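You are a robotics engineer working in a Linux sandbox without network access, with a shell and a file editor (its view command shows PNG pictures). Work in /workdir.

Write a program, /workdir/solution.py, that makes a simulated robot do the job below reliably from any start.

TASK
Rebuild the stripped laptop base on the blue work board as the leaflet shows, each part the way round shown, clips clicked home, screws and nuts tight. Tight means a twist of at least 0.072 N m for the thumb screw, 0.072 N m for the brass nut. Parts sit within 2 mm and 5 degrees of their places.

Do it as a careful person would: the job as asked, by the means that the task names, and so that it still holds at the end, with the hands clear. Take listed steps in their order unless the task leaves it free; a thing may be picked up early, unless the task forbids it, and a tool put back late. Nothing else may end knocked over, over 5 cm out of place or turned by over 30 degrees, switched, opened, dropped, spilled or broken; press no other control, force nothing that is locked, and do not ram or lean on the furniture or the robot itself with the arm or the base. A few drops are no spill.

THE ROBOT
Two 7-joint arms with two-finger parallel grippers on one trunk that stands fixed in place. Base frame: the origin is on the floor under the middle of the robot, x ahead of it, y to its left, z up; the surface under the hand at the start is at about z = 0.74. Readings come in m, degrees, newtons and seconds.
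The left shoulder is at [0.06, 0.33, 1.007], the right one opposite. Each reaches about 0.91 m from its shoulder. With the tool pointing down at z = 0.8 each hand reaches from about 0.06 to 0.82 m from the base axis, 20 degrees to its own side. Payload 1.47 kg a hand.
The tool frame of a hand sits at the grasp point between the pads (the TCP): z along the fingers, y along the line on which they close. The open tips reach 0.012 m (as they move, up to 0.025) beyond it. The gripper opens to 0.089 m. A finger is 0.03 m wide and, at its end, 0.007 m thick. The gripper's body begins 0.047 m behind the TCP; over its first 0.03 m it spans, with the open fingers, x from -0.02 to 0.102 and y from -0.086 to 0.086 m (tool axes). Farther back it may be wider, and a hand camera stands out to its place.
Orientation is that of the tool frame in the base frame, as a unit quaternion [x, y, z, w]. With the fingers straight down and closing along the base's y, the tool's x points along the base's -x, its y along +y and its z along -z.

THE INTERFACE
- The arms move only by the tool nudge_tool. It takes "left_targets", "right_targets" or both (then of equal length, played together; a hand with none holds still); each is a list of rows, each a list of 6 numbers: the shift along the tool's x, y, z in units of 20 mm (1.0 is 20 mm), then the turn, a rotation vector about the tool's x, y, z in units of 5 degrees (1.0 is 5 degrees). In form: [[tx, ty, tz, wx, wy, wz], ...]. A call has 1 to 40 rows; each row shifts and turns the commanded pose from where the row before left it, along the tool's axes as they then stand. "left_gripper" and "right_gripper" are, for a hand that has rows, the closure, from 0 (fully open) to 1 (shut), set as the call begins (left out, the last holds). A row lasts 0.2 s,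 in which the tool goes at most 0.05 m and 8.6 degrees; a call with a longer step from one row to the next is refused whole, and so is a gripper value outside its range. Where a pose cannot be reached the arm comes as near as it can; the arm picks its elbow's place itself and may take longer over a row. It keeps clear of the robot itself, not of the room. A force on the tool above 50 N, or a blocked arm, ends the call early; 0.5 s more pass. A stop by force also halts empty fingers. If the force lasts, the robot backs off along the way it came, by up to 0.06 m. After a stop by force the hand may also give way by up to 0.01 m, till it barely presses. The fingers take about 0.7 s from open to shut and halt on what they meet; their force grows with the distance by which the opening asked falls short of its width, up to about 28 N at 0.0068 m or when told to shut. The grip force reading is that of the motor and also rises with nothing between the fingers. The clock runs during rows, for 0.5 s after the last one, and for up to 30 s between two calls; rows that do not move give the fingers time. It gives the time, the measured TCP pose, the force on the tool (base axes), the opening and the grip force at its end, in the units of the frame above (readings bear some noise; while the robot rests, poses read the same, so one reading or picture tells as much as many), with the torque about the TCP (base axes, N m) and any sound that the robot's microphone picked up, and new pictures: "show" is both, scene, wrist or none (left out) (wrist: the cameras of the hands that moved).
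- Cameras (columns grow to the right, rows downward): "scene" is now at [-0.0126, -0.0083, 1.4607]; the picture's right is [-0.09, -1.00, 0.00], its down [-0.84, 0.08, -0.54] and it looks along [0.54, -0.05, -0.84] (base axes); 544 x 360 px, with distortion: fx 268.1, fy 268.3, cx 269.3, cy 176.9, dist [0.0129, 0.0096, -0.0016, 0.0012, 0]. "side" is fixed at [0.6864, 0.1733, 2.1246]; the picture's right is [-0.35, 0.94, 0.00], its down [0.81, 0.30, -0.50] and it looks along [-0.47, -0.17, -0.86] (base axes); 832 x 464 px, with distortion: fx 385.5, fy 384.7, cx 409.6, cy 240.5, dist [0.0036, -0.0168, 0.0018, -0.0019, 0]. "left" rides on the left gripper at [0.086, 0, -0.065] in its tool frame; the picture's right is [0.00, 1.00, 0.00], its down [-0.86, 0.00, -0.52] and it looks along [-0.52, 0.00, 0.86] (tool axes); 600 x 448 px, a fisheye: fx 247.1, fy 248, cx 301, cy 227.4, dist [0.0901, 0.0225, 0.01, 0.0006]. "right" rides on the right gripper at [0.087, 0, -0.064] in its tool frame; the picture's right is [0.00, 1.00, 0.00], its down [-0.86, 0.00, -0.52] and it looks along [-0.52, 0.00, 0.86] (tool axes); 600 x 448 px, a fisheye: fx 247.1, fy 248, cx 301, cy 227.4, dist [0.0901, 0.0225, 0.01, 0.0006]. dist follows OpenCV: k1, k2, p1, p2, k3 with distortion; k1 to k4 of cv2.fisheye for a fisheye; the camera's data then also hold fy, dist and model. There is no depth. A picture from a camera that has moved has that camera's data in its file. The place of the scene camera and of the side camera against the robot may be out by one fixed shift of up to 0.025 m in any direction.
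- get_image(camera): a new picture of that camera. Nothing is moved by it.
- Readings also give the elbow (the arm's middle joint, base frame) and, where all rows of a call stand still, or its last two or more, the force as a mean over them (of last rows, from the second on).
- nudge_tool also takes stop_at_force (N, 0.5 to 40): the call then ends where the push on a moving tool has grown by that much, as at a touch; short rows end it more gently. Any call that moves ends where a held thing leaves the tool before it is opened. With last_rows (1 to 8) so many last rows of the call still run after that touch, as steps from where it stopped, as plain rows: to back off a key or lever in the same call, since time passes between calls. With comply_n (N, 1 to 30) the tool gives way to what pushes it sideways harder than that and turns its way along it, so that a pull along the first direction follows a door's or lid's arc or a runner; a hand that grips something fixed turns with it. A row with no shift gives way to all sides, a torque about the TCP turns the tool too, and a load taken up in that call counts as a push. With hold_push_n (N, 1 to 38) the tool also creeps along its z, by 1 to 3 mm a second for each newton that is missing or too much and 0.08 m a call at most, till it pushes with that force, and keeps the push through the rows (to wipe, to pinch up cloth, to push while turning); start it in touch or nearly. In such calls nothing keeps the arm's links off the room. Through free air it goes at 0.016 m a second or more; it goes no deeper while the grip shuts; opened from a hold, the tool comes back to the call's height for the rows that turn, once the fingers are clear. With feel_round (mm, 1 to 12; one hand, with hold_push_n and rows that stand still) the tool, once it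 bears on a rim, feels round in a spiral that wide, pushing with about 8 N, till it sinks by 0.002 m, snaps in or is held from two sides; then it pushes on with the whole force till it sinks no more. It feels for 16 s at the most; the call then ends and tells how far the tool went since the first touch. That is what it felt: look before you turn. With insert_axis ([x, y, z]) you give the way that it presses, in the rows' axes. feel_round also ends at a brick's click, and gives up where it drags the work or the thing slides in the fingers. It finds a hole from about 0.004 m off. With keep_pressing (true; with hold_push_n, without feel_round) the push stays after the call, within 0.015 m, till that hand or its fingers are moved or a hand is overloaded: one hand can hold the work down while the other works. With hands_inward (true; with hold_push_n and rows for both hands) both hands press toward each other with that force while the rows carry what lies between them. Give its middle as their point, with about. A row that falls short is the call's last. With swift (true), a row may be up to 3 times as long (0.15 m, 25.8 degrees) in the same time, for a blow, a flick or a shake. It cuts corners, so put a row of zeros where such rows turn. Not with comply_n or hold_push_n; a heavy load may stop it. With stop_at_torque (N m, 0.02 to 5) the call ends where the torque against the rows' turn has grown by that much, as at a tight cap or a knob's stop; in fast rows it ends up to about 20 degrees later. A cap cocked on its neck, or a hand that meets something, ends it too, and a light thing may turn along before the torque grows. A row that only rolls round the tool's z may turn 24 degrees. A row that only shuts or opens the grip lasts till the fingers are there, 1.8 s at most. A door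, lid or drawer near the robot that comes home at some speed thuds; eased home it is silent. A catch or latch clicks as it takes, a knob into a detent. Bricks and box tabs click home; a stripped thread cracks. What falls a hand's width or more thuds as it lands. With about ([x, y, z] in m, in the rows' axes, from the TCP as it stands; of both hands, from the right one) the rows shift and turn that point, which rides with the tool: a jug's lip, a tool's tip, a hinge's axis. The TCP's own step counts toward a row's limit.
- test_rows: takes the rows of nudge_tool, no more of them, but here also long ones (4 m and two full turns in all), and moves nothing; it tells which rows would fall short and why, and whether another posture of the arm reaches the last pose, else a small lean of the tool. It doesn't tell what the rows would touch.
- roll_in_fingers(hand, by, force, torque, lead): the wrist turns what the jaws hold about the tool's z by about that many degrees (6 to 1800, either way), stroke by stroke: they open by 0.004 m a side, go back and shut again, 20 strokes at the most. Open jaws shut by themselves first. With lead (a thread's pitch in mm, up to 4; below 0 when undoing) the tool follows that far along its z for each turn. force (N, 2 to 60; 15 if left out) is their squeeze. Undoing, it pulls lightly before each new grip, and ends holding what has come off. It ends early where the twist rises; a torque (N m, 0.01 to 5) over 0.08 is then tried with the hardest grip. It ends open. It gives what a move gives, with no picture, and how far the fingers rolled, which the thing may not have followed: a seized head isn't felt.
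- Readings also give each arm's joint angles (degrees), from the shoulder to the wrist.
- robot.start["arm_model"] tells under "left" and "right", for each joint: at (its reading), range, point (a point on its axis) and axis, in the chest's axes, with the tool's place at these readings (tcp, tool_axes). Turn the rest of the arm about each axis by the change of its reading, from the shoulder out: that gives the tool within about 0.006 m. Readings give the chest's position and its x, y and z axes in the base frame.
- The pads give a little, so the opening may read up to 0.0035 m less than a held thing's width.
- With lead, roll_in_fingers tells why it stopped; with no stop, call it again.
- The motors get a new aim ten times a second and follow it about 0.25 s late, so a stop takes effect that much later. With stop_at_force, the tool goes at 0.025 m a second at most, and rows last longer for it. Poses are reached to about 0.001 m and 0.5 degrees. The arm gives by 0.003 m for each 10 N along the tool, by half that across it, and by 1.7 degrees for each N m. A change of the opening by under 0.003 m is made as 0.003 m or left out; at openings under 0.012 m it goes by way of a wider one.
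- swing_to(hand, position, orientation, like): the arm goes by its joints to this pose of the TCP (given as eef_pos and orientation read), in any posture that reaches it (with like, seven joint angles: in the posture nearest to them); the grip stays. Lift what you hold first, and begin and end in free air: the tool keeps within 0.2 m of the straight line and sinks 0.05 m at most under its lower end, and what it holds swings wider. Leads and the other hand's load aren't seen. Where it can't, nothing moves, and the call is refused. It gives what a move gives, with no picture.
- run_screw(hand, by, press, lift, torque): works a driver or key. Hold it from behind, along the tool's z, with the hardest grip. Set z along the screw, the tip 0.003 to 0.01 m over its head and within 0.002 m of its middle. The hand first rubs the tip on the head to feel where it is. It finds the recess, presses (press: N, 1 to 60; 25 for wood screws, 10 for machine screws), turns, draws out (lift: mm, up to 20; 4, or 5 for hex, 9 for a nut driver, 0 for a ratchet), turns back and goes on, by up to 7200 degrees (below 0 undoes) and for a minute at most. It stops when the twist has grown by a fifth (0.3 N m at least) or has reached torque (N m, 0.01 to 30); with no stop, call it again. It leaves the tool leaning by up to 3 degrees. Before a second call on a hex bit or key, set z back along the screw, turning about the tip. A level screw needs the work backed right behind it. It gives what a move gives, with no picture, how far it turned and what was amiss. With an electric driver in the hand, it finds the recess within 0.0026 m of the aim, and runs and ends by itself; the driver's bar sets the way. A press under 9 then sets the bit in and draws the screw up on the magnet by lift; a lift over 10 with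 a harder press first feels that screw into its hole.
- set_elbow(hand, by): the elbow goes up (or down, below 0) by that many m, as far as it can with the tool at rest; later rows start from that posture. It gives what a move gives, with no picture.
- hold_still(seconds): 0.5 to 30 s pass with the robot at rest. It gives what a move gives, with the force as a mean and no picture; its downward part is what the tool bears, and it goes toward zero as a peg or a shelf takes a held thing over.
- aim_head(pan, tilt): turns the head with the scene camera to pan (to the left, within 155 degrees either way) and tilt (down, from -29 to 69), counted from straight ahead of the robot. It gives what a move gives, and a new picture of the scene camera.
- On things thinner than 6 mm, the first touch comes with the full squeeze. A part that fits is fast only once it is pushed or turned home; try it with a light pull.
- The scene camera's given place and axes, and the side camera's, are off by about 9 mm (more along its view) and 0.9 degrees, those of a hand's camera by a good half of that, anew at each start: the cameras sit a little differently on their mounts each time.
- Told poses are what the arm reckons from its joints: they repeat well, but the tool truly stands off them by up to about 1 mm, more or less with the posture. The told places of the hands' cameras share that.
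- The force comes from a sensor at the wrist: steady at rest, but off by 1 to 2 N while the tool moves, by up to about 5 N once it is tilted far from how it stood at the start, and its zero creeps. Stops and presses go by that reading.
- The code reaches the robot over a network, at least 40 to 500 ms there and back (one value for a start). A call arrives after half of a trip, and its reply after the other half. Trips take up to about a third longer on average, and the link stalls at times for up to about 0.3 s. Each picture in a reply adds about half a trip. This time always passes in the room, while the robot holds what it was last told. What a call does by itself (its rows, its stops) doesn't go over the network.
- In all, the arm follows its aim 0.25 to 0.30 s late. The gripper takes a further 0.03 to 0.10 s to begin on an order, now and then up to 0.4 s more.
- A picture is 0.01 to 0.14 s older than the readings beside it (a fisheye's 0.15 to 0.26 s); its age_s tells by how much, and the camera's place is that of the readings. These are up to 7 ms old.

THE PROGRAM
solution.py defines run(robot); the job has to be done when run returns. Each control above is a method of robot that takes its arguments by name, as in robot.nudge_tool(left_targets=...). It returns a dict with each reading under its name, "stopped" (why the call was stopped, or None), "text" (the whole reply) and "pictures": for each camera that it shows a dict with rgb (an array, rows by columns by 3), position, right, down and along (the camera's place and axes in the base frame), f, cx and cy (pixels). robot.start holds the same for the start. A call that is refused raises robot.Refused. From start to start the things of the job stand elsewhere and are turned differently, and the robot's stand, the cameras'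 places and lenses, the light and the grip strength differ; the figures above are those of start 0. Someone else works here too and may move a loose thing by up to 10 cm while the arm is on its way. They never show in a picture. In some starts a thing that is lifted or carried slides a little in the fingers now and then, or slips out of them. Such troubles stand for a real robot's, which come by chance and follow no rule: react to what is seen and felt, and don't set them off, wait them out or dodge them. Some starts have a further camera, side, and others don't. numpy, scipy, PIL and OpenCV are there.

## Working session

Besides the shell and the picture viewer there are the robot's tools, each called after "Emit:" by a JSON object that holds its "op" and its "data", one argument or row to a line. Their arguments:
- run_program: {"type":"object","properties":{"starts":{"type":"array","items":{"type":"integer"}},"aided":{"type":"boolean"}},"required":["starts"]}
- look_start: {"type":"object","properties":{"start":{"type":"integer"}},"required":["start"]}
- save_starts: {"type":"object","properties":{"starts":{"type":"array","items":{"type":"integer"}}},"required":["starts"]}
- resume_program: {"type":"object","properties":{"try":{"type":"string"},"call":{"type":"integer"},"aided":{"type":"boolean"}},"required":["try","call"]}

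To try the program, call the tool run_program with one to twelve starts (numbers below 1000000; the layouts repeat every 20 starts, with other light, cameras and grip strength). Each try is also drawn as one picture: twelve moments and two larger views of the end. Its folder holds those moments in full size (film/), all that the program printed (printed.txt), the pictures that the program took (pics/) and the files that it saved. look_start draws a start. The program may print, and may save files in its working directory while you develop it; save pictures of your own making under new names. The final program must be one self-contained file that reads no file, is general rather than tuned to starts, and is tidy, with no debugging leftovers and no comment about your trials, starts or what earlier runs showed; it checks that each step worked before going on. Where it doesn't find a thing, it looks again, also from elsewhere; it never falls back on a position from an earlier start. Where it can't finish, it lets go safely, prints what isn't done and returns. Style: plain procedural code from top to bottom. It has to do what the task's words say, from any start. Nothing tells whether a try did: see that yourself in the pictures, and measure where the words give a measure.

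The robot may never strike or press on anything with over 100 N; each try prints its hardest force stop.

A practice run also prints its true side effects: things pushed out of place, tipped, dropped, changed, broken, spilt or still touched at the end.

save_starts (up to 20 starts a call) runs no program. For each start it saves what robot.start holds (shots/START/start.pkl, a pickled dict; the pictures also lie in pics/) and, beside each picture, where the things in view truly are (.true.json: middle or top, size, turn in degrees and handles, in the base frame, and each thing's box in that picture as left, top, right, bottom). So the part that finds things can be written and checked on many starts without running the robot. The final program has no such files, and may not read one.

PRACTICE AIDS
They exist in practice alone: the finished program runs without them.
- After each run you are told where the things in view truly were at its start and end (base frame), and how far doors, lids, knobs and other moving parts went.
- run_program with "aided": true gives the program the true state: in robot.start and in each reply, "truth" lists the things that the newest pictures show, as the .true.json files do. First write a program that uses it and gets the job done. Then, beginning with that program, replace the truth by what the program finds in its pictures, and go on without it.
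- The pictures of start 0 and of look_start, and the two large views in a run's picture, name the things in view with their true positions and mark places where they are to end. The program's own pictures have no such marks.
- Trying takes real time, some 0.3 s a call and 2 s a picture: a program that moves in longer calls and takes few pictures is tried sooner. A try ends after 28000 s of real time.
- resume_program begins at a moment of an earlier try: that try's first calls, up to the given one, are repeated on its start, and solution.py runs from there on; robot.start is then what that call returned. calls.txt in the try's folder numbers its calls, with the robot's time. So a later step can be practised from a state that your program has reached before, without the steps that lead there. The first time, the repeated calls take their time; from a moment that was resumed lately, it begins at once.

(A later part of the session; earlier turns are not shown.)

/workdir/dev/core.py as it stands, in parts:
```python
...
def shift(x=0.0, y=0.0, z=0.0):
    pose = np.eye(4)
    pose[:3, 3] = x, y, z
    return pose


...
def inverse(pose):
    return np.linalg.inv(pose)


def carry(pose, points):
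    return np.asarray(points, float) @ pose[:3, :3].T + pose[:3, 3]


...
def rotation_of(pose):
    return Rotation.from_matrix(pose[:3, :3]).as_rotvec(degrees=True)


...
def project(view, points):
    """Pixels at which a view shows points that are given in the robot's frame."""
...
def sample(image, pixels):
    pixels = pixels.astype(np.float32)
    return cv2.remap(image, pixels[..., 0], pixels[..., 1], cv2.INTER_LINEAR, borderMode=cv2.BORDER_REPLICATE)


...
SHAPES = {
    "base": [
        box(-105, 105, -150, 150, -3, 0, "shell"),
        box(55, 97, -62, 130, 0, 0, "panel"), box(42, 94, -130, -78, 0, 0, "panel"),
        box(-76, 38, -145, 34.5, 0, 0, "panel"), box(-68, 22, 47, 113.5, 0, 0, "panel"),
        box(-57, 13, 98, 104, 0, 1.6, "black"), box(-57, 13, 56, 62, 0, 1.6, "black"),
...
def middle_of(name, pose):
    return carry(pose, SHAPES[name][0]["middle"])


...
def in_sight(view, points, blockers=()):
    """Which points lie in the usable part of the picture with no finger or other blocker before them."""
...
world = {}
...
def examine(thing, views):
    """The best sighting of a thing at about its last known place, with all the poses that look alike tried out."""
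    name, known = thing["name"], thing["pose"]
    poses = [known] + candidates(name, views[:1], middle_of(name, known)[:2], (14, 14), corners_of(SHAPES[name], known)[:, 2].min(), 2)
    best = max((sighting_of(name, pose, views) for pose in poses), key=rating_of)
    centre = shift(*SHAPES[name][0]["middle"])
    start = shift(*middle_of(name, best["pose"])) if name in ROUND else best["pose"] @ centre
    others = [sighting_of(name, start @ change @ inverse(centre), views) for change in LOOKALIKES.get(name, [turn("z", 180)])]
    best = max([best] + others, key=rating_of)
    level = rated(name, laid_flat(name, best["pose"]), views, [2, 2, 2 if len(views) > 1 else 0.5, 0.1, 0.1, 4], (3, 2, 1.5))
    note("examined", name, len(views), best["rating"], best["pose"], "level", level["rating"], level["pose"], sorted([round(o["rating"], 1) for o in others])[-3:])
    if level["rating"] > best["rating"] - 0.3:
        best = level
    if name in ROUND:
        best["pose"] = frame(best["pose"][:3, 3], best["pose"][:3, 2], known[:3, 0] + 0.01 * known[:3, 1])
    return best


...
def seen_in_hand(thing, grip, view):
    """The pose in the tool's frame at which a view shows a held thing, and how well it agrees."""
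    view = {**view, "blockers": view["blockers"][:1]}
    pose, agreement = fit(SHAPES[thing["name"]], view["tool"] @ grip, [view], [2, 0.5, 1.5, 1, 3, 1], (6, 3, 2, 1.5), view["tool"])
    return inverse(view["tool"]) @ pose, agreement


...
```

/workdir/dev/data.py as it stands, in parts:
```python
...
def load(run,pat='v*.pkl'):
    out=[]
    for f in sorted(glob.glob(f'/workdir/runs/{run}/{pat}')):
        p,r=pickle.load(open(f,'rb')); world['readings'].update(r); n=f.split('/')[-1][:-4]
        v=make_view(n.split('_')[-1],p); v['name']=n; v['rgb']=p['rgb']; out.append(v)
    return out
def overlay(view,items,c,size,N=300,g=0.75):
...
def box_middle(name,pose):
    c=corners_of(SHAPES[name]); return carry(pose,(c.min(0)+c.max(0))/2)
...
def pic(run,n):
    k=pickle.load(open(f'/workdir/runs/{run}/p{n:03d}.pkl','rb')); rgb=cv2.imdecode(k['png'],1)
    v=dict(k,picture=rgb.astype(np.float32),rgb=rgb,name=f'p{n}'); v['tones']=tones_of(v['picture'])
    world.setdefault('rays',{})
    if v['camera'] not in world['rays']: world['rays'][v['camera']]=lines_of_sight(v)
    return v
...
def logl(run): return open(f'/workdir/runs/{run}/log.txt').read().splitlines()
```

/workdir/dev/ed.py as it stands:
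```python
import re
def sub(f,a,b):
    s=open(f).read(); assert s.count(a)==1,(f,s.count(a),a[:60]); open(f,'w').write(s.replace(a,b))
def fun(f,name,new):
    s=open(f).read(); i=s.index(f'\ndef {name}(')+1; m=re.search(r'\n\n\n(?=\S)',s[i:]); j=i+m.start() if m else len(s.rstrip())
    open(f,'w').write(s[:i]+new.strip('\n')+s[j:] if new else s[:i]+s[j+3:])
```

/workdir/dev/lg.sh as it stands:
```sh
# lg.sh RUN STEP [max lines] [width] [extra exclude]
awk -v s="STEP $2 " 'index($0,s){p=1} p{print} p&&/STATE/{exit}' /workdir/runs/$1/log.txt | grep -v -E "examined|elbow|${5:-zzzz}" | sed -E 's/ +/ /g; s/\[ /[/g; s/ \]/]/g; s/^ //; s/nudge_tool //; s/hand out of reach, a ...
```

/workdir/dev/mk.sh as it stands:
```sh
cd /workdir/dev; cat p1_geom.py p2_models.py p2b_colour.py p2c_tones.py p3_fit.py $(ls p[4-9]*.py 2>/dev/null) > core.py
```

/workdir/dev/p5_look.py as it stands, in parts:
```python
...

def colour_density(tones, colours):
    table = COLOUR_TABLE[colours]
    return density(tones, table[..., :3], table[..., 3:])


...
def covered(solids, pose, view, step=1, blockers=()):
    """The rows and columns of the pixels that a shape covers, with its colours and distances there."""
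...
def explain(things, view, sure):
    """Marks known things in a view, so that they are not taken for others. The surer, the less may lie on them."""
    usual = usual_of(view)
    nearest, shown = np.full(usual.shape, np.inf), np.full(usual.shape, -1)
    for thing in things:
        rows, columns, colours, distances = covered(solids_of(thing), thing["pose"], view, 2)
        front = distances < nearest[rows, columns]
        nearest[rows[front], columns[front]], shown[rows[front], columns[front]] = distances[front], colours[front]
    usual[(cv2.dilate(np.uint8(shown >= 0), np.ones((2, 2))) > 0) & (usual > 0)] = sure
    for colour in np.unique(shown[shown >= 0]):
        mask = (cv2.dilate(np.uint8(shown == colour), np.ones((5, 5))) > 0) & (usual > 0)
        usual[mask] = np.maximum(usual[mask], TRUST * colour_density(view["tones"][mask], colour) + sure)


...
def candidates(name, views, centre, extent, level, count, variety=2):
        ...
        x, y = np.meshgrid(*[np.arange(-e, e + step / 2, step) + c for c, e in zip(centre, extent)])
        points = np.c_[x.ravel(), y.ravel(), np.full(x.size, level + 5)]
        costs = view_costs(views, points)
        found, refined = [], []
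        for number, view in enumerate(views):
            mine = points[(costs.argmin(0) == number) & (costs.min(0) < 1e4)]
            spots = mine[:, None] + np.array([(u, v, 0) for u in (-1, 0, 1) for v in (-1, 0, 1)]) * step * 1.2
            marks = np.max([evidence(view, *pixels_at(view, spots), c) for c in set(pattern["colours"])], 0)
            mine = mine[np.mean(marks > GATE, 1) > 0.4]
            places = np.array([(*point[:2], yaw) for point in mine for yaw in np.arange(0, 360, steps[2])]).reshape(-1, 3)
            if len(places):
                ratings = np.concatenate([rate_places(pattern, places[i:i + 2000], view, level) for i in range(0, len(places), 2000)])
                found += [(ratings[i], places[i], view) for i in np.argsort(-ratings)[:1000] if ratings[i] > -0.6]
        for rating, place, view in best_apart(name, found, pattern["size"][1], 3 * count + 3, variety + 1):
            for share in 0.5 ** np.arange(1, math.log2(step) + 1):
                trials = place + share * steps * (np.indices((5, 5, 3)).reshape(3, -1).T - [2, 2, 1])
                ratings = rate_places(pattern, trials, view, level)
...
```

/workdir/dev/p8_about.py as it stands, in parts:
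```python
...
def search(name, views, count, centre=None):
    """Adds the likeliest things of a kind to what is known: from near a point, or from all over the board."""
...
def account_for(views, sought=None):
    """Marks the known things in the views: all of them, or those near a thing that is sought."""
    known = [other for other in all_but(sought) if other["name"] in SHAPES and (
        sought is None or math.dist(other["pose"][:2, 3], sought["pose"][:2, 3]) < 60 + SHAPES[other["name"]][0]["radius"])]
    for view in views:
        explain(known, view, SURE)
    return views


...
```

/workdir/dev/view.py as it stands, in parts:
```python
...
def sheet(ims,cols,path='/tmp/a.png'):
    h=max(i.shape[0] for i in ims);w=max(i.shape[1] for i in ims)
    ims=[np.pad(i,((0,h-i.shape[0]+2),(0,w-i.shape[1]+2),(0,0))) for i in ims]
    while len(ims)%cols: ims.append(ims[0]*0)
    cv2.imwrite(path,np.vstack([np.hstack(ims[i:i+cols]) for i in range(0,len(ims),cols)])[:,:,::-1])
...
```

View /tmp/a.png

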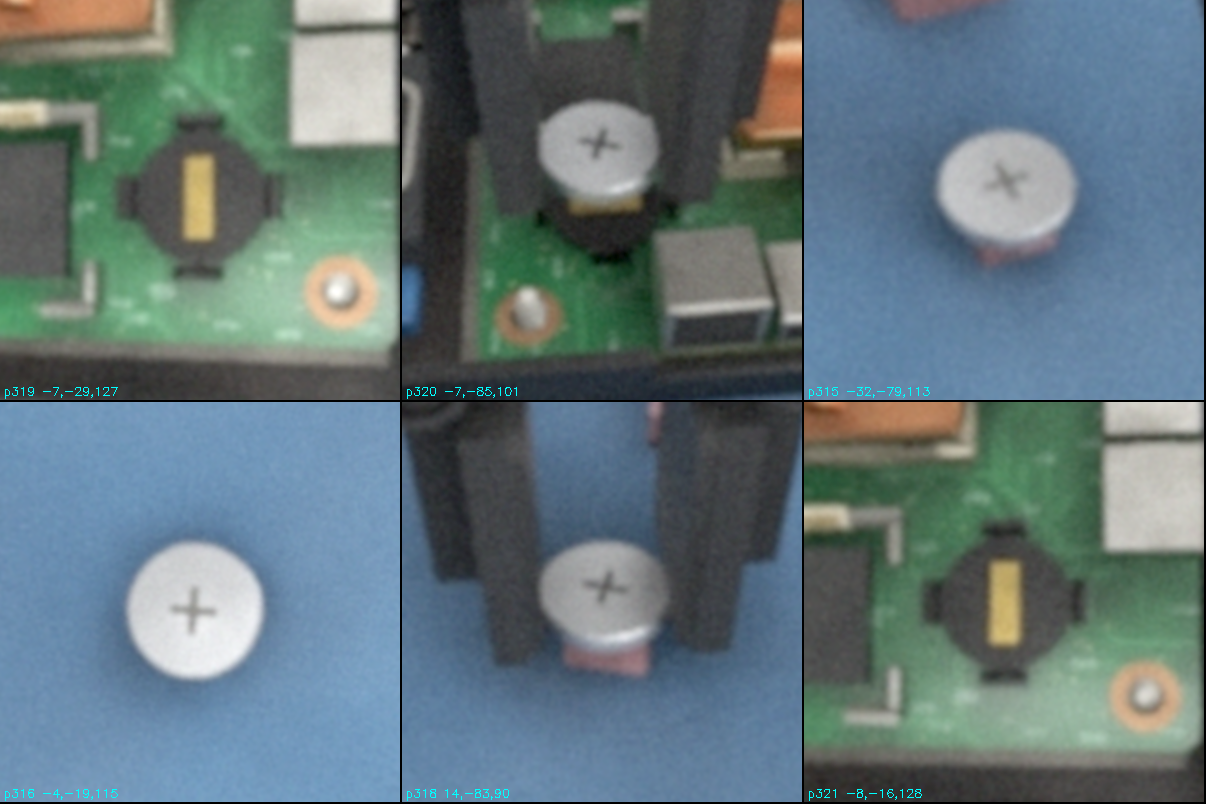

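```bash
cd /workdir/dev; for r in ../runs/01[012]_start*; do awk -v r=${r##*/} '/examined (cell|processor|radio card|memory)/{e=$0} /calibrated/{c=$0} / down /{d=$0} / shut /{ if (e!="") {print r, substr(e,18), "||", substr(d,18,12), substr($0,18)}; e=""} /examined (screw|nut|heat|main|jack|spea|fan|drive|batt|port|switch)/{e=""}' $r/log.txt; done | sed -E 's/ +/ /g; s/examined //; s/\[ /[/g' | python -c "
import sys,re
for l in sys.stdin:
    m=re.match(r'(\S+) (\D+) (\d) (\S+) \[\[\S+ \S+ (\S+) ?\] r\[(.*?)\]\] level (\S+) \[\[\S+ \S+ (\S+) ?\].*\|\| (.*)',l)
    if m: print(m[1][2:],m[2][:4],m[4],m[5],m[6].split()[:2],'lev',m[7],m[8],re.sub(r' r\[.*?\]','',m[9]))
"
```

```text
1_start10 proc 6.29 756.21 ['2.7', '0.7'] lev 6.00 755.82 down -0.76 [shut [[-0.51 -0.56 -0.26]] 34.70 [0. -0.2 0.4] 16.1
1_start13 proc 6.21 756.31 ['2.7', '0.4'] lev 5.89 755.95 down 0.20 [- shut [[-0.19 -0.54 1.78]] 27.20 [-1. -0.4 4. ] 0.6
1_start13 proc 6.07 755.83 ['-0.3', '1.1'] lev 6.21 755.75 down -0.28 [shut [[0.08 -0.09 0.02]] 34.80 [-0.1 -0.1 0.2] 27.3
1_start13 proc 4.61 764.2 ['1.3', '4.4'] lev 4.32 764.03 down -0.06 [shut [[-0.06 -0.41 0.64]] 26.90 [0. -0.3 1.2] 0.6
1_start13 proc 4.63 762.55 ['-0.6', '-0.6'] lev 4.56 762.51 down 0.26 [- shut [[-0.02 -0.5 0.56]] 34.30 [-0.2 0.4 2.4] 27.2
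1_start16 memo 5.05 754.78 ['0.6', '-0.7'] lev 5.05 754.73 down 0.21 [- shut [[0.4 -0.15 0.1 ]] 30.00 [0. 0.1 0.3] 27.9
1_start16 memo 4.80 754.92 ['0.2', '-0.'] lev 4.77 754.88 down 0.05 [- shut [[0.13 -0.02 0.05]] 30.00 [0.1 0.1 0.3] 27.6
1_start16 cell 5.68 756.87 ['6.9', '12.'] lev 5.87 755.11 down 0.20 [- shut [[0.26 0.06 2.5 ]] 12.00 [0.9 -0.1 3.9] 0.1
1_start16 cell 5.43 756.46 ['12.2', '10.2'] lev 5.91 755.19 down 0.42 [- shut [[-0.06 -0.56 2.12]] 11.60 [-0.3 0.9 4.2] 0.0
1_start16 cell 5.32 756.11 ['8.3', '11.5'] lev 5.93 755.33 down 0.38 [- shut [[-0.18 -0.41 1.98]] 12.00 [0.6 -0.4 4.3] 0.1
1_start16 cell 5.61 755.96 ['-4.7', '-4.1'] lev 5.82 755.29 down -0.38 [shut [[0.01 0.07 -0.48]] 19.90 [0.2 -0.1 0.4] 27.8
1_start16 radi 4.77 755.39 ['0.8', '2.'] lev 4.68 755.4 down 0.13 [- shut [[0.09 -0.06 0.43]] 30.00 [0.2 0.2 0.3] 27.2
2_start0 proc 6.26 755.77 ['2.3', '0.7'] lev 6.03 755.51 down -0.64 [shut [[-0.83 -0.1 -0.54]] 34.80 [0.4 -0.1 0.3] 27.2
2_start0 proc 6.18 748.08 ['2.6', '1.2'] lev 5.96 747.52 down 0.95 [- shut [[-0.88 -2.1 4.03]] 27.30 [0.8 -0.1 6.6] 0.3
2_start0 proc 6.18 747.63 ['2.1', '0.9'] lev 5.74 747.87 down 1.38 [- shut [[-1.75 -0.84 4.79]] 26.70 [0.2 -0.3 2. ] 0.0
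2_start0 proc 5.83 747. ['1.3', '0.6'] lev 5.75 747.21 down 1.56 [- shut [[0.23 0.95 2.26]] 35.10 [1.7 0.1 2.2] 27.4
2_start0 memo 4.68 754.95 ['-0.3', '-0.8'] lev 4.62 754.98 down 0.45 [shut [[-0.23 -0.28 0.55]] 30.00 [0.1 0.2 0.1] 27.0
2_start0 memo 4.41 754.63 ['-0.', '-0.2'] lev 4.40 754.63 down 0.10 [- shut [[0.21 -0.09 0.3 ]] 30.00 [0.3 0.1 0.1] 27.3
2_start0 memo 4.97 746.96 ['0.', '-0.1'] lev 4.97 746.96 down -0.03 [shut [[-0.35 -0.19 0.57]] 30.00 [-0.7 0.2 2.7] 27.2
2_start0 memo 4.98 746.87 ['-0.2', '0.3'] lev 4.96 746.85 down 0.49 [- shut [[0.22 0.15 0.69]] 30.00 [-1.3 0.5 2.7] 26.8
2_start0 memo 5.15 746.67 ['0.1', '-0.3'] lev 5.16 746.69 down 0.14 [- shut [[-0.07 0.59 0.74]] 30.00 [-1. 0.6 2.2] 27.3
2_start0 memo 5.13 746.49 ['0.', '-0.2'] lev 5.12 746.48 down 0.55 [- shut [[0.32 0.5 1.15]] 30.00 [1.5 0.1 2.1] 28.1
2_start0 memo 5.08 746.59 ['0.2', '-0.1'] lev 5.08 746.62 down 0.31 [shut [[0.43 0.32 0.81]] 30.00 [-0.5 0.3 2.7] 27.2
2_start0 memo 5.14 746.54 ['-0.', '-0.5'] lev 5.10 746.56 down 0.17 [- shut [[-0.65 0.08 0.87]] 30.00 [-0.8 -1.3 2.2] 26.9
2_start0 memo 4.98 747.08 ['-0.', '1.1'] lev 4.97 747.08 down -0.25 [shut [[-0.31 0.34 0.35]] 30.00 [0.7 0. 2.2] 26.5
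2_start0 memo 5.14 746.62 ['-0.1', '-0.2'] lev 5.12 746.62 down 0.12 [- shut [[0.12 0.23 0.92]] 30.00 [0.1 0.3 3.3] 26.9
2_start0 memo 4.97 747.2 ['0.1', '0.8'] lev 4.98 747.22 down 0.01 [shut [[0.29 0.25 0.31]] 30.00 [-0.2 -0.2 0.2] 27.8
2_start0 memo 4.96 747. ['-0.3', '0.3'] lev 4.94 746.98 down -0.05 [shut [[-0.27 0.37 0.45]] 30.00 [-0.3 0. 0.1] 27.0
2_start0 memo 5.08 746.9 ['-0.2', '0.2'] lev 5.06 746.89 down 0.04 [- shut [[-0.19 0.4 0.74]] 30.00 [-0.6 0.7 3.4] 27.2
2_start0 memo 5.00 747.09 ['0.', '0.3'] lev 5.02 747.09 down 0.14 [shut [[-0.28 0.45 0.54]] 30.00 [-0.5 0.1 2.8] 26.8
2_start0 memo 2.04 763.6 ['0.1', '5.2'] lev 1.73 763.86 down 0.05 [shut [[-0.13 0.5 0.48]] 30.00 [-0.6 0.4 2.3] 27.1
2_start0 memo 5.04 746.81 ['-0.1', '0.6'] lev 5.01 746.78 down 0.25 [shut [[-0.66 0.13 0.75]] 30.00 [-0.9 0.2 4. ] 27.2
2_start0 memo 5.19 746.96 ['-0.1', '0.3'] lev 5.14 746.97 down -0.04 [shut [[-0.24 -0.16 0.56]] 30.00 [0.3 0.1 0.1] 28.0
2_start0 memo 5.04 747.04 ['0.1', '0.6'] lev 5.02 747.04 down -0.11 [shut [[-0.07 0.29 0.59]] 30.00 [2.5 -0.1 2. ] 27.6
2_start0 memo 5.05 746.95 ['0.1', '0.5'] lev 5.05 746.95 down 0.09 [- shut [[0.09 0.34 0.79]] 30.00 [0.3 0.4 2.8] 27.5
2_start0 cell 4.98 756.44 ['7.3', '14.4'] lev 5.19 754.97 down 0.24 [- shut [[-0.01 -0.61 0.33]] 20.00 [0.2 -0.1 -0.5] 27.7
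2_start0 cell 4.80 763.86 ['20.9', '-6.7'] lev 3.84 763.4 down 1.09 [- shut [[-0.09 -1.11 2.65]] 10.00 [0.5 -0.6 3.7] 0.6
2_start0 cell 4.50 763.62 ['-2.1', '-6.3'] lev 4.37 763.66 down 0.94 [- shut [[0.2 0.61 2.05]] 12.40 [-0.8 -0.5 2.6] 0.2
2_start0 radi 4.82 755.92 ['-0.5', '-0.5'] lev 4.83 755.88 down -0.35 [shut [[-0.08 -0.04 -0.25]] 30.00 [0.2 -0.1 -0.3] 27.5
2_start12 proc 6.06 756.32 ['-0.6', '1.3'] lev 6.04 756.26 down -0.10 [shut [[0.19 0.46 0.1 ]] 35.20 [-1.2 -0.2 -0.8] 27.7
2_start12 memo 4.64 754.77 ['-0.3', '-1.5'] lev 4.60 754.83 down 0.40 [shut [[-0.49 0.69 0.3 ]] 30.00 [0.3 0. -0.3] 27.0
2_start12 memo 4.53 754.85 ['-0.1', '-1.2'] lev 4.53 754.92 down 0.52 [shut [[-0.2 -0.03 0.52]] 30.00 [-0.2 0.1 -0.1] 27.3
2_start12 cell 5.40 757.14 ['4.5', '13.6'] lev 5.67 756.08 down -0.37 [shut [[0.3 2.3 2.83]] 10.40 [-0.4 0. 1. ] 0.0
2_start12 cell 5.42 757.19 ['-5.4', '-9.2'] lev 5.61 756.23 down -0.52 [shut [[0.24 0.52 -0.42]] 20.00 [0.1 0. 0. ] 25.0
2_start12 cell 5.24 748.94 ['8.', '13.6'] lev 3.95 749.56 down -0.11 [shut [[-0.48 -0.23 -0.14]] 20.00 [-0.2 0.2 0.3] 20.3
2_start12 cell 5.09 762.14 ['-8.7', '-22.5'] lev 3.87 764.2 down -0.57 [shut [[0.48 3.08 -0.86]] 22.00 [-7.3 1.2 1.8] 27.8
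2_start12 radi 4.21 755.32 ['0.2', '2.'] lev 4.12 755.21 down 0.12 [shut [[-0.35 0.01 -0.08]] 30.00 [-0.2 0. -0.3] 27.2awk: fatal: cannot open file `../runs/010_start2/log.txt' for reading: No such file or directory
awk: fatal: cannot open file `../runs/010_start3/log.txt' for reading: No such file or directory
awk: fatal: cannot open file `../runs/010_start4/log.txt' for reading: No such file or directory
awk: fatal: cannot open file `../runs/010_start5/log.txt' for reading: No such file or directory
awk: fatal: cannot open file `../runs/010_start6/log.txt' for reading: No such file or directory
awk: fatal: cannot open file `../runs/010_start7/log.txt' for reading: No such file or directory
awk: fatal: cannot open file `../runs/010_start8/log.txt' for reading: No such file or directory
```

```bash
cd /workdir/dev; sh lg.sh 012_start0 9 44 175 "host|in hand"; python - <<'E'
import pickle
s=pickle.load(open('/workdir/shots/0/start.pkl','rb')); print([k for k in s]); import numpy as np
for h in ('left','right'):
    m=s['arm_model'][h]; print(h,m['range'],np.round(m['point'],3).tolist(),np.round(m['axis'],2).tolist(),m['at'])
E
```

```text
310 p096 742.8 STEP 9 screw
343 p113 789.4 plan left move [[-23.44 -0. 11.2] r[-0. 90. 0.]] 15.87 73.55 0.72
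345 p114 793.8 plan left move [[-23.44 0.23 11.2] r[0.4 90. -0.4]] 15.87 72.40 0.51
347 p114 797.6 down 3.54 [0.56 -0.3 -3.54] 16.50 [-1. 0.9 2.6]
351 p115 806.1 plan right move [[-23.44 0.47 11.2] r[126.7 -1.3 126.7]] 18.37 70.65 0.69
353 p116 808.6 plan right move [[-23.43 0.7 11.2] r[126.4 -1.9 126.4]] 18.36 71.40 0.55
355 p116 812.6 down 4.18 [-0.19 1. -4.18] 18.40 [-0.1 0. 0.5]
359 p117 821.2 plan left hand over [[-21.43 -0.86 -10.4] r[-1.8 90. 1.8]] 18.36 4.28 0.60
361 p118 827.9 plan left move [[-21.44 0.64 11.2] r[1.3 90. -1.3]] 15.86 75.50 0.54
363 p119 834.8 plan left move [[-21.43 0.85 11.2] r[1.8 90. -1.8]] 15.86 73.40 0.48
365 p119 838.9 down 6.05 [0.47 0.05 -6.05] 16.50 [0.1 -0.5 0.2]
368 p120 844.1 plan left move [[-23.42 1.16 2.2] r[2.2 90. -2.2]] 18.36 77.51 0.73
370 p121 848.7 plan left move [[-23.41 1.4 2.2] r[2.7 90. -2.7]] 18.35 76.26 0.59
372 p121 852.6 down 3.55 [0.85 -0.41 -3.55] 18.40 [0.3 0.1 -0.3]
376 p122 861.8 plan right move [[-23.4 1.63 2.2] r[125.2 -4.4 125.2]] 21.34 76.95 0.67
378 p123 864.3 plan right move [[-21.39 1.71 11.2] r[124.9 -5. 124.9]] 18.33 72.67 0.53
380 p124 866.5 plan right move [[-21.38 1.92 11.2] r[124.7 -5.6 124.7]] 18.32 72.75 0.44
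382 p124 870.4 down 6.79 [-0.28 0.19 -6.79] 18.10 [-0.5 -0.2 0.7]
385 p125 874.0 plan right move [[-23.35 2.33 2.2] r[124.4 -6.2 124.4]] 21.31 76.42 0.73
387 p126 876.5 plan right move [[-23.34 2.57 2.2] r[124. -6.8 124.]] 21.30 76.72 0.49
389 p126 880.3 down 4.20 [0.1 0.54 -4.2] 21.30 [0.1 -0.6 0.6]
393 p127 889.9 plan left move [[-22.3 11.74 2.2] r[-65.9 74.3 -74.3]] 20.80 76.87 0.67
395 p128 892.5 plan left move [[-22.18 11.97 2.2] r[-65.6 74.7 -74.7]] 20.80 76.43 0.67
397 p128 896.3 down 4.78 [0.59 0.82 -4.78] 20.50 [0.2 0. 0.6]
401 p129 907.0 plan right move [[-23.26 3.28 11.2] r[123.1 -8.6 123.1]] 15.78 77.50 0.69
403 p130 909.6 plan right move [[-21.93 12.4 2.2] r[73.1 62.9 62.9]] 20.80 77.38 0.54
405 p131 914.4 plan right move [[-21.8 12.62 2.2] r[73.4 62.5 62.5]] 20.80 76.41 0.77
407 p131 919.1 down 3.39 [-0.17 0.29 -3.39] 21.30 [0.8 0. 0.1]
411 p132 928.9 plan left move [[-23.44 -9.14 2.2] r[-69.4 69. -69.]] 20.80 67.30 0.51
413 p133 931.4 plan left hand over [[-23.44 0.09 -10.4] r[0.2 90. -0.2]] 21.37 63.37 0.41
415 p134 936.2 plan left move [[-21.5 8.98 2.2] r[-69.3 69.2 -69.2]] 23.80 75.86 0.66
417 p135 939.1 plan left move [[-21.44 0.2 11.2] r[127. -0.6 127.]] 15.87 74.12 0.63
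419 p136 944.5 plan left move [[-23.44 0.45 11.2] r[126.7 -1.2 126.7]] 15.87 77.58 0.52
421 p136 949.2 down 4.22 [-0.75 0.48 -4.22] 16.50 [0. 0.1 -0.5]
425 p137 958.2 plan right move [[-21.22 9.62 2.2] r[70.1 68. 68.]] 18.30 79.23 0.74
427 p138 960.9 plan right move [[-21.13 9.84 2.2] r[70.3 67.6 67.6]] 20.80 78.79 0.75
429 p138 964.6 down 6.56 [-0.75 0.26 -6.56] 20.80 [0.6 -0.1 0.]
430 p138 966.0 STATE 9 real 3845
['stopped', 'text', 'time', 'left_eef_pos', 'left_orientation', 'left_force', 'left_moment', 'left_finger_gap', 'left_grasp_force', 'left_joint angles', 'left_elbow', 'right_eef_pos', 'right_orientation', 'right_force', 'right_moment', 'right_finger_gap', 'right_grasp_force', 'right_joint angles', 'right_elbow', 'chest position', 'chest axes', 'head pan, tilt', 'pictures', 'arm_model']
left [[-175.0, 175.0], [-116.0, 118.0], [-175.0, 175.0], [-3.0, 181.0], [-175.0, 175.0], [-95.0, 178.0], [-175.0, 175.0]] [[0.06, 0.33, 0.0], [0.06, 0.33, 0.0], [0.064, 0.328, 0.293], [0.107, 0.299, 0.292], [0.396, 0.102, 0.258], [0.396, 0.102, 0.258], [0.459, 0.059, 0.161]] [[0.0, 0.0, -1.0], [0.46, 0.89, 0.0], [-0.01, 0.01, -1.0], [0.56, 0.83, -0.0], [-0.78, 0.53, 0.32], [0.56, 0.83, 0.0], [-0.0, 0.0, 1.0]] [27.37, 0.78, 6.86, 107.59, -0.1, 71.63, -145.78]
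right [[-175.0, 175.0], [-116.0, 118.0], [-175.0, 175.0], [-3.0, 181.0], [-175.0, 175.0], [-95.0, 178.0], [-175.0, 175.0]] [[0.06, -0.33, 0.0], [0.06, -0.33, 0.0], [-0.01, -0.202, 0.254], [0.038, -0.215, 0.274], [0.36, -0.353, 0.281], [0.36, -0.353, 0.281], [0.428, -0.388, 0.184]] [[0.0, 0.0, 1.0], [0.88, 0.48, 0.0], [-0.24, 0.44, 0.87], [0.38, 0.86, -0.33], [0.87, -0.45, -0.19], [0.46, 0.89, 0.0], [0.0, -0.0, -1.0]] [-61.6, -29.89, 41.98, 124.58, 19.84, 79.21, 152.48]
```

```bash
cd /workdir/dev; python - <<'E'
from ed import *
sub('p8_about.py','explain(known, view, SURE)','explain(known, view, 15)')
sub('p5_look.py','TRUST * colour_density','colour_density')
sub('p5_look.py','marks > GATE','marks > -0.3')
E
sh mk.sh
cat > tsl.py <<'E'
"""slip dataset: in-hand picture vs picture over the seat"""
from data import *
core.note=lambda *a:None
out=[]
for run in sorted(r.split('/')[-1] for r in glob.glob('/workdir/runs/01[12]_start*')):
    first=None;name=None
    for l in logl(run):
        m=re.search(r'STEP \d+ (.*)',l)
        if m: name=m[1]
        m=re.search(r'p(\d+) .* in hand',l)
        if m: first=int(m[1])
        m=re.search(r'p(\d+) .* slip \[(.*?)\] \[(.*?)\] (\S+)',l)
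        if m and first:
            k=pickle.load(open(f'/workdir/runs/{run}/p{int(m[1]):03d}.pkl','rb'))
            t=min([t for t in k['things'] if t['name']==name and not t.get('fitted')],key=lambda t:math.dist(t['pose'][:3,3],k['tool'][:3,3]))
            grip=inverse(k['tool'])@t['pose']; T=k['truth']; T=T['things'] if isinstance(T,dict) else T or []
            mid=box_middle(name,t['pose']); tr=[np.array(x['centre'])*1000 for x in T if name.split()[0] in x['name'] and math.dist(np.array(x['centre'])*1000,mid)<20]
            err=(tr[0]-mid)@k['tool'][:3,:3] if tr else None
            out.append((run,name,first,int(m[1]),grip,np.array(m[2].split(),float),np.array(m[3].split(),float),err)); first=None
pickle.dump(out,open('sl.pkl','wb')); print(len(out))
E
python tsl.py
cat > tsl2.py <<'E'
from data import *
core.note=lambda *a:None
def surface(name,grip,view):
    pose=view['tool']@grip
    rows,columns,_,d=covered(SHAPES[name],pose,view,2,view['blockers'][:1])
    pts=carry(view['pose'],world['rays'][view['camera']][rows,columns]*d[:,None]); seen=in_sight(view,pts)
    return carry(inverse(pose),pts[seen]),view['tones'][rows,columns][seen]
def mismatch(surf,grip,view):
    pts=carry(view['tool']@grip,surf[0]); seen=in_sight(view,pts)
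    if seen.mean()<0.3: return 1
    d=sample(view['tones'],project(view,pts[seen])[None])[0]-surf[1][seen]
    return float(np.minimum(np.linalg.norm(d-np.clip(np.median(d,0),-0.25,0.25),axis=1),0.5).mean())
if __name__=='__main__':
  res={}
  for run,name,a,b,grip,sl,rot,err in pickle.load(open('sl.pkl','rb')):
    A,B=pic(run,a),pic(run,b); B['blockers']=B['blockers'][:1]; th={'name':name}
    seen,ag=seen_in_hand(th,grip,A); surf=surface(name,seen,A); m0=mismatch(surf,seen,B)
    fits=[seen_in_hand(th,shift(x,0,z)@seen,B) for x in (-8,-4,0,4,8) for z in (0,4)]
    ms=[mismatch(surf,f[0],B) for f in fits]; i=int(np.argmin(ms)); d=(fits[i][0]-seen)[:3,3]
    odd=np.linalg.norm(sl)>0.9 or np.linalg.norm(rot)>2.5 or ms[i]<0.85*m0
    res.setdefault(name,[]).append(round(m0,2))
    if odd: print(run[2:],name,b,'old',sl.round(1),round(rot[1],1),'true',None if err is None else err.round(1),f'm0 {m0:.2f} best {ms[i]:.2f}',d.round(1),rotation_of(fits[i][0]@inverse(seen))[1].round(1),round(fits[i][1],2))
  for n in res: print(n,sorted(res[n]))
E
time python tsl2.py
```

```text
140
1_start0 jack 62 old [ 0.1 -0.1  1. ] 1.4 true None m0 0.00 best 0.11 [-2.8  0.4  1.4] -0.7 0.16
1_start10 heat sink 21 old [ 0.7 -0.4  2.9] 1.7 true None m0 0.00 best 0.02 [-0.3 -0.  -0. ] -0.2 0.34
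1_start10 nut 29 old [ 0.7 -0.1 -0.7] -0.1 true None m0 0.00 best 0.00 [-0.  0.  0.] 0.2 0.17
1_start16 cell 39 old [-1.8 -0.1 -0.6] -3.6 true None m0 0.00 best 0.16 [ 3.  0. -1.] -0.4 0.17
1_start2 fan 93 old [-1.1  0.3  1.1] -0.9 true None m0 0.00 best 0.06 [-3.9  0.3  2.9] 2.0 0.23
2_start0 mainboard 77 old [1.1 0.2 1.6] 4.4 true [ 0.6  0.4 -0.9] m0 0.20 best 0.13 [1.1 0.1 1.6] 4.4 0.48
2_start0 heat sink 166 old [ 3.1  0.6 -1. ] 1.8 true [-0.  -0.2 -0.3] m0 0.22 best 0.23 [2.2 0.2 0.7] 3.0 0.44
2_start0 heat sink 173 old [ 1.1  0.2 -1. ] -0.0 true [ 0.9 -0.5 -0.7] m0 0.26 best 0.27 [-0.3  0.   0.5] 0.5 0.49
2_start0 heat sink 180 old [4.2 0.6 1.3] 4.1 true [ 0.5 -0.1  0.9] m0 0.28 best 0.30 [-1.2  0.3  2. ] 1.2 0.29
2_start0 heat sink 187 old [ 2.2  0.3 -0.5] 0.9 true [ 0.2 -0.1 -0.4] m0 0.26 best 0.27 [ 0.5 -0.2  1. ] 1.2 0.42
2_start0 heat sink 194 old [ 2.4 -0.1  0.2] 2.4 true [ 0.4 -0.9 -0.8] m0 0.24 best 0.26 [ 1.9 -0.1  0.9] 2.2 0.46
2_start0 heat sink 201 old [ 1.  -0.2  0.3] 1.1 true [ 0.8 -0.5 -2. ] m0 0.24 best 0.26 [ 0.6 -0.3  0.7] 1.1 0.55
2_start0 memory 264 old [ 1.1  0.  -0.5] -0.5 true [-0.5 -0.7 -1. ] m0 0.08 best 0.08 [-0.8 -0.   0.6] -0.4 0.33
2_start0 memory 285 old [ 1.2 -0.  -0.7] -0.8 true [-0.5  0.4 -0.6] m0 0.08 best 0.09 [-0.7 -0.   0.4] -0.2 0.35
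2_start0 memory 292 old [ 1.   0.  -0.3] -0.8 true [ 0.4 -0.  -0.7] m0 0.08 best 0.08 [-0.7 -0.   0.6] -0.1 0.37
2_start0 cell 375 old [-6.6  0.1  5.3] 3.5 true None m0 0.47 best 0.46 [-3.9  0.1  2.5] 5.9 0.51
2_start0 battery 431 old [-0.1  0.2  6.3] -0.0 true None m0 0.14 best 0.06 [-0.1  0.2  6.3] -0.0 0.72
2_start12 heat sink 177 old [ 1.3 -0.4 -0.7] 0.2 true [1.5 0.2 0.5] m0 0.22 best 0.22 [ 0.5 -0.2  0.2] 0.6 0.54
2_start12 heat sink 184 old [ 1.6 -0.3  0. ] 1.1 true [ 0.5  0.6 -0.9] m0 0.26 best 0.26 [ 0.4 -0.2  1.1] 1.3 0.49
2_start12 heat sink 191 old [ 0.6 -0.2  1. ] 1.3 true [ 0.6 -0.3 -1.8] m0 0.27 best 0.28 [ 2.6 -0.2 -1.2] 0.3 0.49
2_start12 nut 275 old [-7.1 -0.3  5.1] 1.8 true [-0.1 -0.7 -1.8] m0 0.38 best 0.39 [-2.8  0.   4.2] -0.4 0.3
2_start12 nut 297 old [-7.1 -0.2  5.7] 3.3 true [-0.3 -0.1 -2. ] m0 0.31 best 0.36 [-1.6  0.   1.3] 0.8 0.52
2_start12 cell 320 old [ 1.4  0.2 -0.5] -7.1 true None m0 0.09 best 0.09 [-1.6 -0.3  1.3] 0.3 0.56
2_start12 radio card 379 old [-10.1  -0.    3. ] 0.7 true None m0 0.07 best 0.12 [ 1.5  0.1 -0.8] 1.6 0.21
2_start13 switch card 79 old [1.1 0.1 0.1] -0.7 true [-1.   0.2  1.2] m0 0.21 best 0.14 [ 1.6  0.1 -0.2] 0.1 0.62
2_start13 jack 93 old [ 7.1 -0.3  4.3] 0.1 true [-0.1 -0.9 -0.5] m0 0.33 best 0.31 [-5.6 -0.   5.4] -0.3 0.08
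2_start2 jack 272 old [ 0.4 -0.1 -1. ] 0.4 true [-0.5  0.2 -0.6] m0 0.26 best 0.27 [-3.7 -0.3  3.6] 0.9 0.24
2_start9 speaker 41 old [ 1.  -0.  -0.1] 0.8 true [-0.2 -0.3  1.3] m0 0.17 best 0.14 [ 0.3 -0.   0.6] 0.1 0.75
2_start9 jack 89 old [3.2 0.  4.6] -0.6 true [ 0.  -0.3 -0. ] m0 0.43 best 0.43 [-0.1 -0.   0.1] 0.2 0.19
fan [0.0, 0.0, 0.0, 0.1, 0.17, 0.17, 0.17, 0.19, 0.22]
speaker [0.0, 0.0, 0.0, 0.0, 0.0, 0.1, 0.15, 0.16, 0.16, 0.16, 0.17, 0.17, 0.19, 0.21, 0.22, 0.26]
drive [0.0, 0.0, 0.07, 0.08, 0.08, 0.09, 0.09, 0.1]
switch card [0.0, 0.0, 0.14, 0.15, 0.16, 0.19, 0.2, 0.21]
port card [0.0, 0.0, 0.09, 0.1, 0.11, 0.12, 0.13, 0.18]
jack [0.0, 0.0, 0.0, 0.26, 0.27, 0.29, 0.33, 0.33, 0.43]
battery [0.0, 0.0, 0.07, 0.14]
mainboard [0.0, 0.0, 0.0, 0.0, 0.0, 0.0, 0.0, 0.1, 0.11, 0.11, 0.11, 0.11, 0.2]
processor [0.0, 0.01, 0.09, 0.1, 0.12]
heat sink [0.0, 0.0, 0.22, 0.22, 0.24, 0.24, 0.26, 0.26, 0.26, 0.27, 0.28]
nut [0.0, 0.0, 0.0, 0.0, 0.2, 0.26, 0.3, 0.31, 0.38, 0.38, 0.4]
memory [0.0, 0.0, 0.07, 0.08, 0.08, 0.08, 0.08, 0.08, 0.09, 0.09, 0.09, 0.09, 0.09, 0.09, 0.09, 0.09, 0.09, 0.1, 0.1, 0.1, 0.11, 0.11]
cell [0.0, 0.09, 0.47]
radio card [0.0, 0.06, 0.07]
screw [0.0, 0.0, 0.0, 0.21, 0.24, 0.24, 0.28, 0.33, 0.42, 0.43]
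real	0m37.289s
user	0m37.702s
sys	0m0.454s
```

```bash
cd /workdir/dev; python - <<'E'
from data import *
D={(r,b):(a,g,n) for r,n,a,b,g,*_ in pickle.load(open('sl.pkl','rb'))}
keys=[('012_start0',375),('012_start12',275),('012_start9',89),('012_start13',93),('012_start13',79),('012_start4',96)]
ims=[]
for j in (0,1):
  for r,b in keys:
    a,g,n=D[r,b]; v=pic(r,(a,b)[j]); ims.append(overlay(v,[],middle_of(n,v['tool']@g),50,250))
V.sheet(ims,6)
E
```

```text
(no output)
```

View /tmp/a.png

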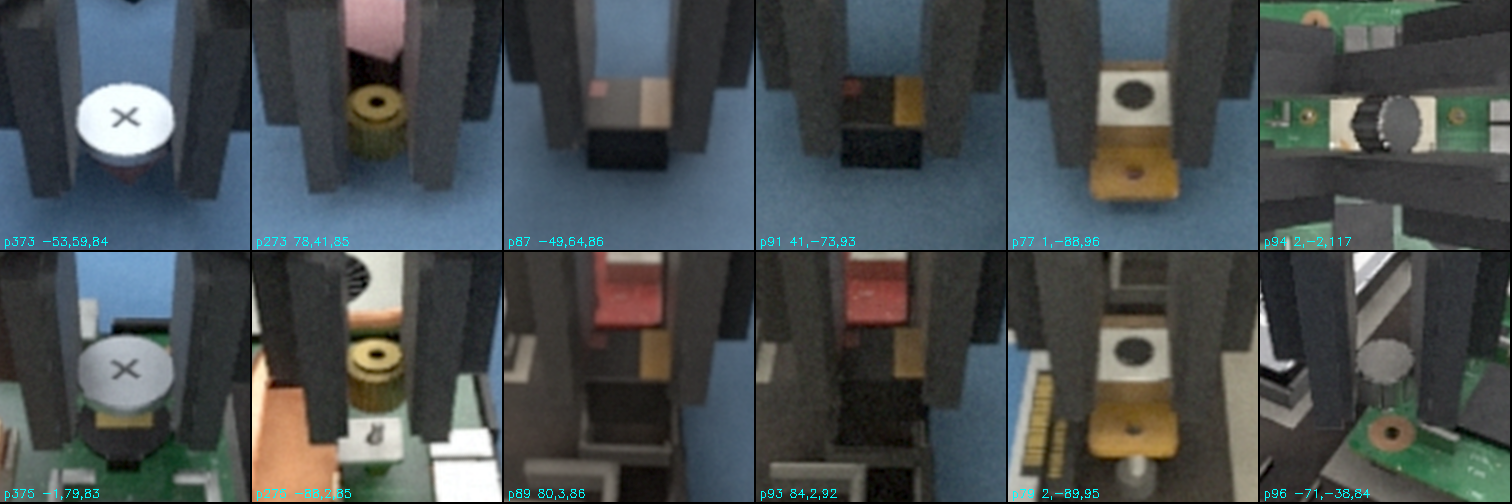

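```bash
cd /workdir/dev; cat > tsl3.py <<'E'
from tsl2 import *
def ncc(surf,grip,view):
    pts=carry(view['tool']@grip,surf[0]); seen=in_sight(view,pts)
    if seen.mean()<0.3: return 0
    a=sample(view['tones'],project(view,pts[seen])[None])[0]; b=surf[1][seen]; a=a-a.mean(0); b=b-b.mean(0)
    return float(np.sum(a*b)/np.sqrt(np.sum(a*a)*np.sum(b*b)))
res={}
for run,name,a,b,grip,sl,rot,err in pickle.load(open('sl.pkl','rb')):
    if run<'012': continue
    A,B=pic(run,a),pic(run,b); B['blockers']=B['blockers'][:1]; th={'name':name}
    seen,ag=seen_in_hand(th,grip,A); surf=surface(name,seen,A); m0=ncc(surf,seen,B)
    fits=[seen_in_hand(th,shift(x,0,z)@seen,B) for x,z in ((0,0),(0,3),(0,6),(0,9),(4,4),(-4,4),(5,0),(-5,0))]
    ms=[ncc(surf,f[0],B) for f in fits]; i=int(np.argmax(ms)); d=(fits[i][0]-seen)[:3,3]
    res.setdefault(name,[]).append(f"{m0:.2f}/{ncc(surf,shift(0,0,-3)@seen,B):.2f}/{ncc(surf,shift(0,0,-6)@seen,B):.2f}")
    if ms[i]>m0+0.03: print(run[2:],name,b,'true',None if err is None else err.round(1),f'm0 {m0:.2f} best {ms[i]:.2f}',d.round(1),rotation_of(fits[i][0]@inverse(seen))[1].round(1),round(fits[i][1],2))
for n in res: print(n,' '.join(res[n][:9]))
E
python tsl3.py
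```

```text
2_start0 mainboard 77 true [ 0.6  0.4 -0.9] m0 0.77 best 0.95 [1.  0.1 1.7] 4.3 0.47
2_start0 memory 299 true [-0.3 -0.1 -0.2] m0 0.83 best 0.86 [-0.7 -0.   0.3] 0.2 0.4
2_start0 memory 306 true [-0.5 -0.2 -1.2] m0 0.87 best 0.90 [-0.8 -0.   0.7] 0.2 0.4
2_start0 memory 313 true [-0.7 -0.4 -0.5] m0 0.83 best 0.87 [-1.1 -0.1  0.9] -0.3 0.37
2_start0 memory 327 true [ 0.2  0.1 -0.6] m0 0.84 best 0.88 [-1.5 -0.   1.4] -0.4 0.35
2_start0 memory 361 true [-0.  -0.4 -0.3] m0 0.84 best 0.89 [-1.1 -0.1  0.7] -0.1 0.41
2_start0 battery 431 true None m0 0.68 best 0.97 [-0.1  0.2  6.3] -0.0 0.72
2_start12 nut 214 true [ 0.  -0.5  0.5] m0 0.82 best 0.87 [-3.4  0.1  2.9] -1.6 0.58
2_start13 switch card 79 true [-1.   0.2  1.2] m0 0.84 best 0.96 [ 1.7  0.1 -0.4] 0.3 0.62
2_start13 screw 110 true [ 2.2  0.1 -1.1] m0 0.65 best 0.68 [-4.  -0.1  3.9] 0.2 0.45
2_start2 screw 327 true [ 0.4  0.2 -0.1] m0 0.76 best 0.83 [-3.7 -0.1  3.1] 0.7 0.72
2_start4 screw 96 true [-0.8 -0.2 -0.8] m0 0.58 best 0.63 [-3.8 -0.2  3.5] 0.1 0.49
2_start4 screw 106 true [ 0.2  0.  -0.7] m0 0.51 best 0.58 [-4.1 -0.1  3.7] 0.2 0.43
2_start9 speaker 41 true [-0.2 -0.3  1.3] m0 0.91 best 0.95 [ 0.3 -0.   0.6] 0.2 0.75
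fan 0.96/0.68/0.36 0.97/0.59/0.21 0.95/0.57/0.21 0.98/0.66/0.30 0.96/0.65/0.33 0.95/0.60/0.22
speaker 0.96/0.73/0.56 0.94/0.72/0.56 0.94/0.73/0.51 0.93/0.73/0.58 0.69/0.33/0.17 0.95/0.73/0.56 0.96/0.70/0.51 0.93/0.71/0.54 0.87/0.63/0.50
drive 0.95/0.55/0.08 0.96/0.69/0.30 0.95/0.55/0.11 0.96/0.60/0.10 0.96/0.60/0.22 0.97/0.66/0.24
switch card 0.93/0.62/0.29 0.94/0.67/0.33 0.84/0.32/0.05 0.96/0.51/0.22 0.94/0.66/0.33 0.96/0.66/0.34
port card 0.98/0.62/0.27 0.97/0.73/0.49 0.98/0.55/0.22 0.96/0.65/0.40 0.95/0.67/0.37 0.99/0.68/0.41
jack 0.87/0.36/0.03 0.80/0.65/0.50 0.76/0.57/0.44 0.83/0.60/0.46 0.84/0.64/0.46 0.80/0.60/0.52
mainboard 0.77/0.62/0.47 0.97/0.67/0.47 0.97/0.63/0.44 0.97/0.68/0.49 0.97/0.67/0.48 0.97/0.71/0.51
screw 0.77/0.38/-0.14 0.77/0.63/0.25 0.65/0.54/0.18 0.76/0.67/0.39 0.58/0.31/-0.01 0.51/0.34/0.01 0.58/0.30/-0.10
processor 0.98/0.77/0.52 0.94/0.74/0.49 0.98/0.77/0.53
heat sink 0.88/0.74/0.57 0.80/0.68/0.56 0.78/0.70/0.58 0.80/0.72/0.59 0.84/0.75/0.62 0.84/0.73/0.62 0.88/0.69/0.50 0.80/0.69/0.55 0.79/0.69/0.52
nut 0.66/0.03/-0.32 0.86/0.23/-0.17 0.93/0.56/0.33 0.82/0.17/-0.11 0.68/-0.13/-0.05 0.89/-0.00/-0.14 0.88/0.06/-0.09
memory 0.86/0.76/0.61 0.82/0.75/0.60 0.95/0.78/0.61 0.85/0.76/0.61 0.87/0.76/0.61 0.90/0.76/0.59 0.94/0.77/0.60 0.83/0.76/0.59 0.87/0.73/0.56
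cell 0.84/-0.00/-0.19 0.89/0.29/0.14
radio card 0.99/0.38/0.17 0.97/0.44/0.27
battery 0.68/0.55/0.46 0.97/0.92/0.84
```

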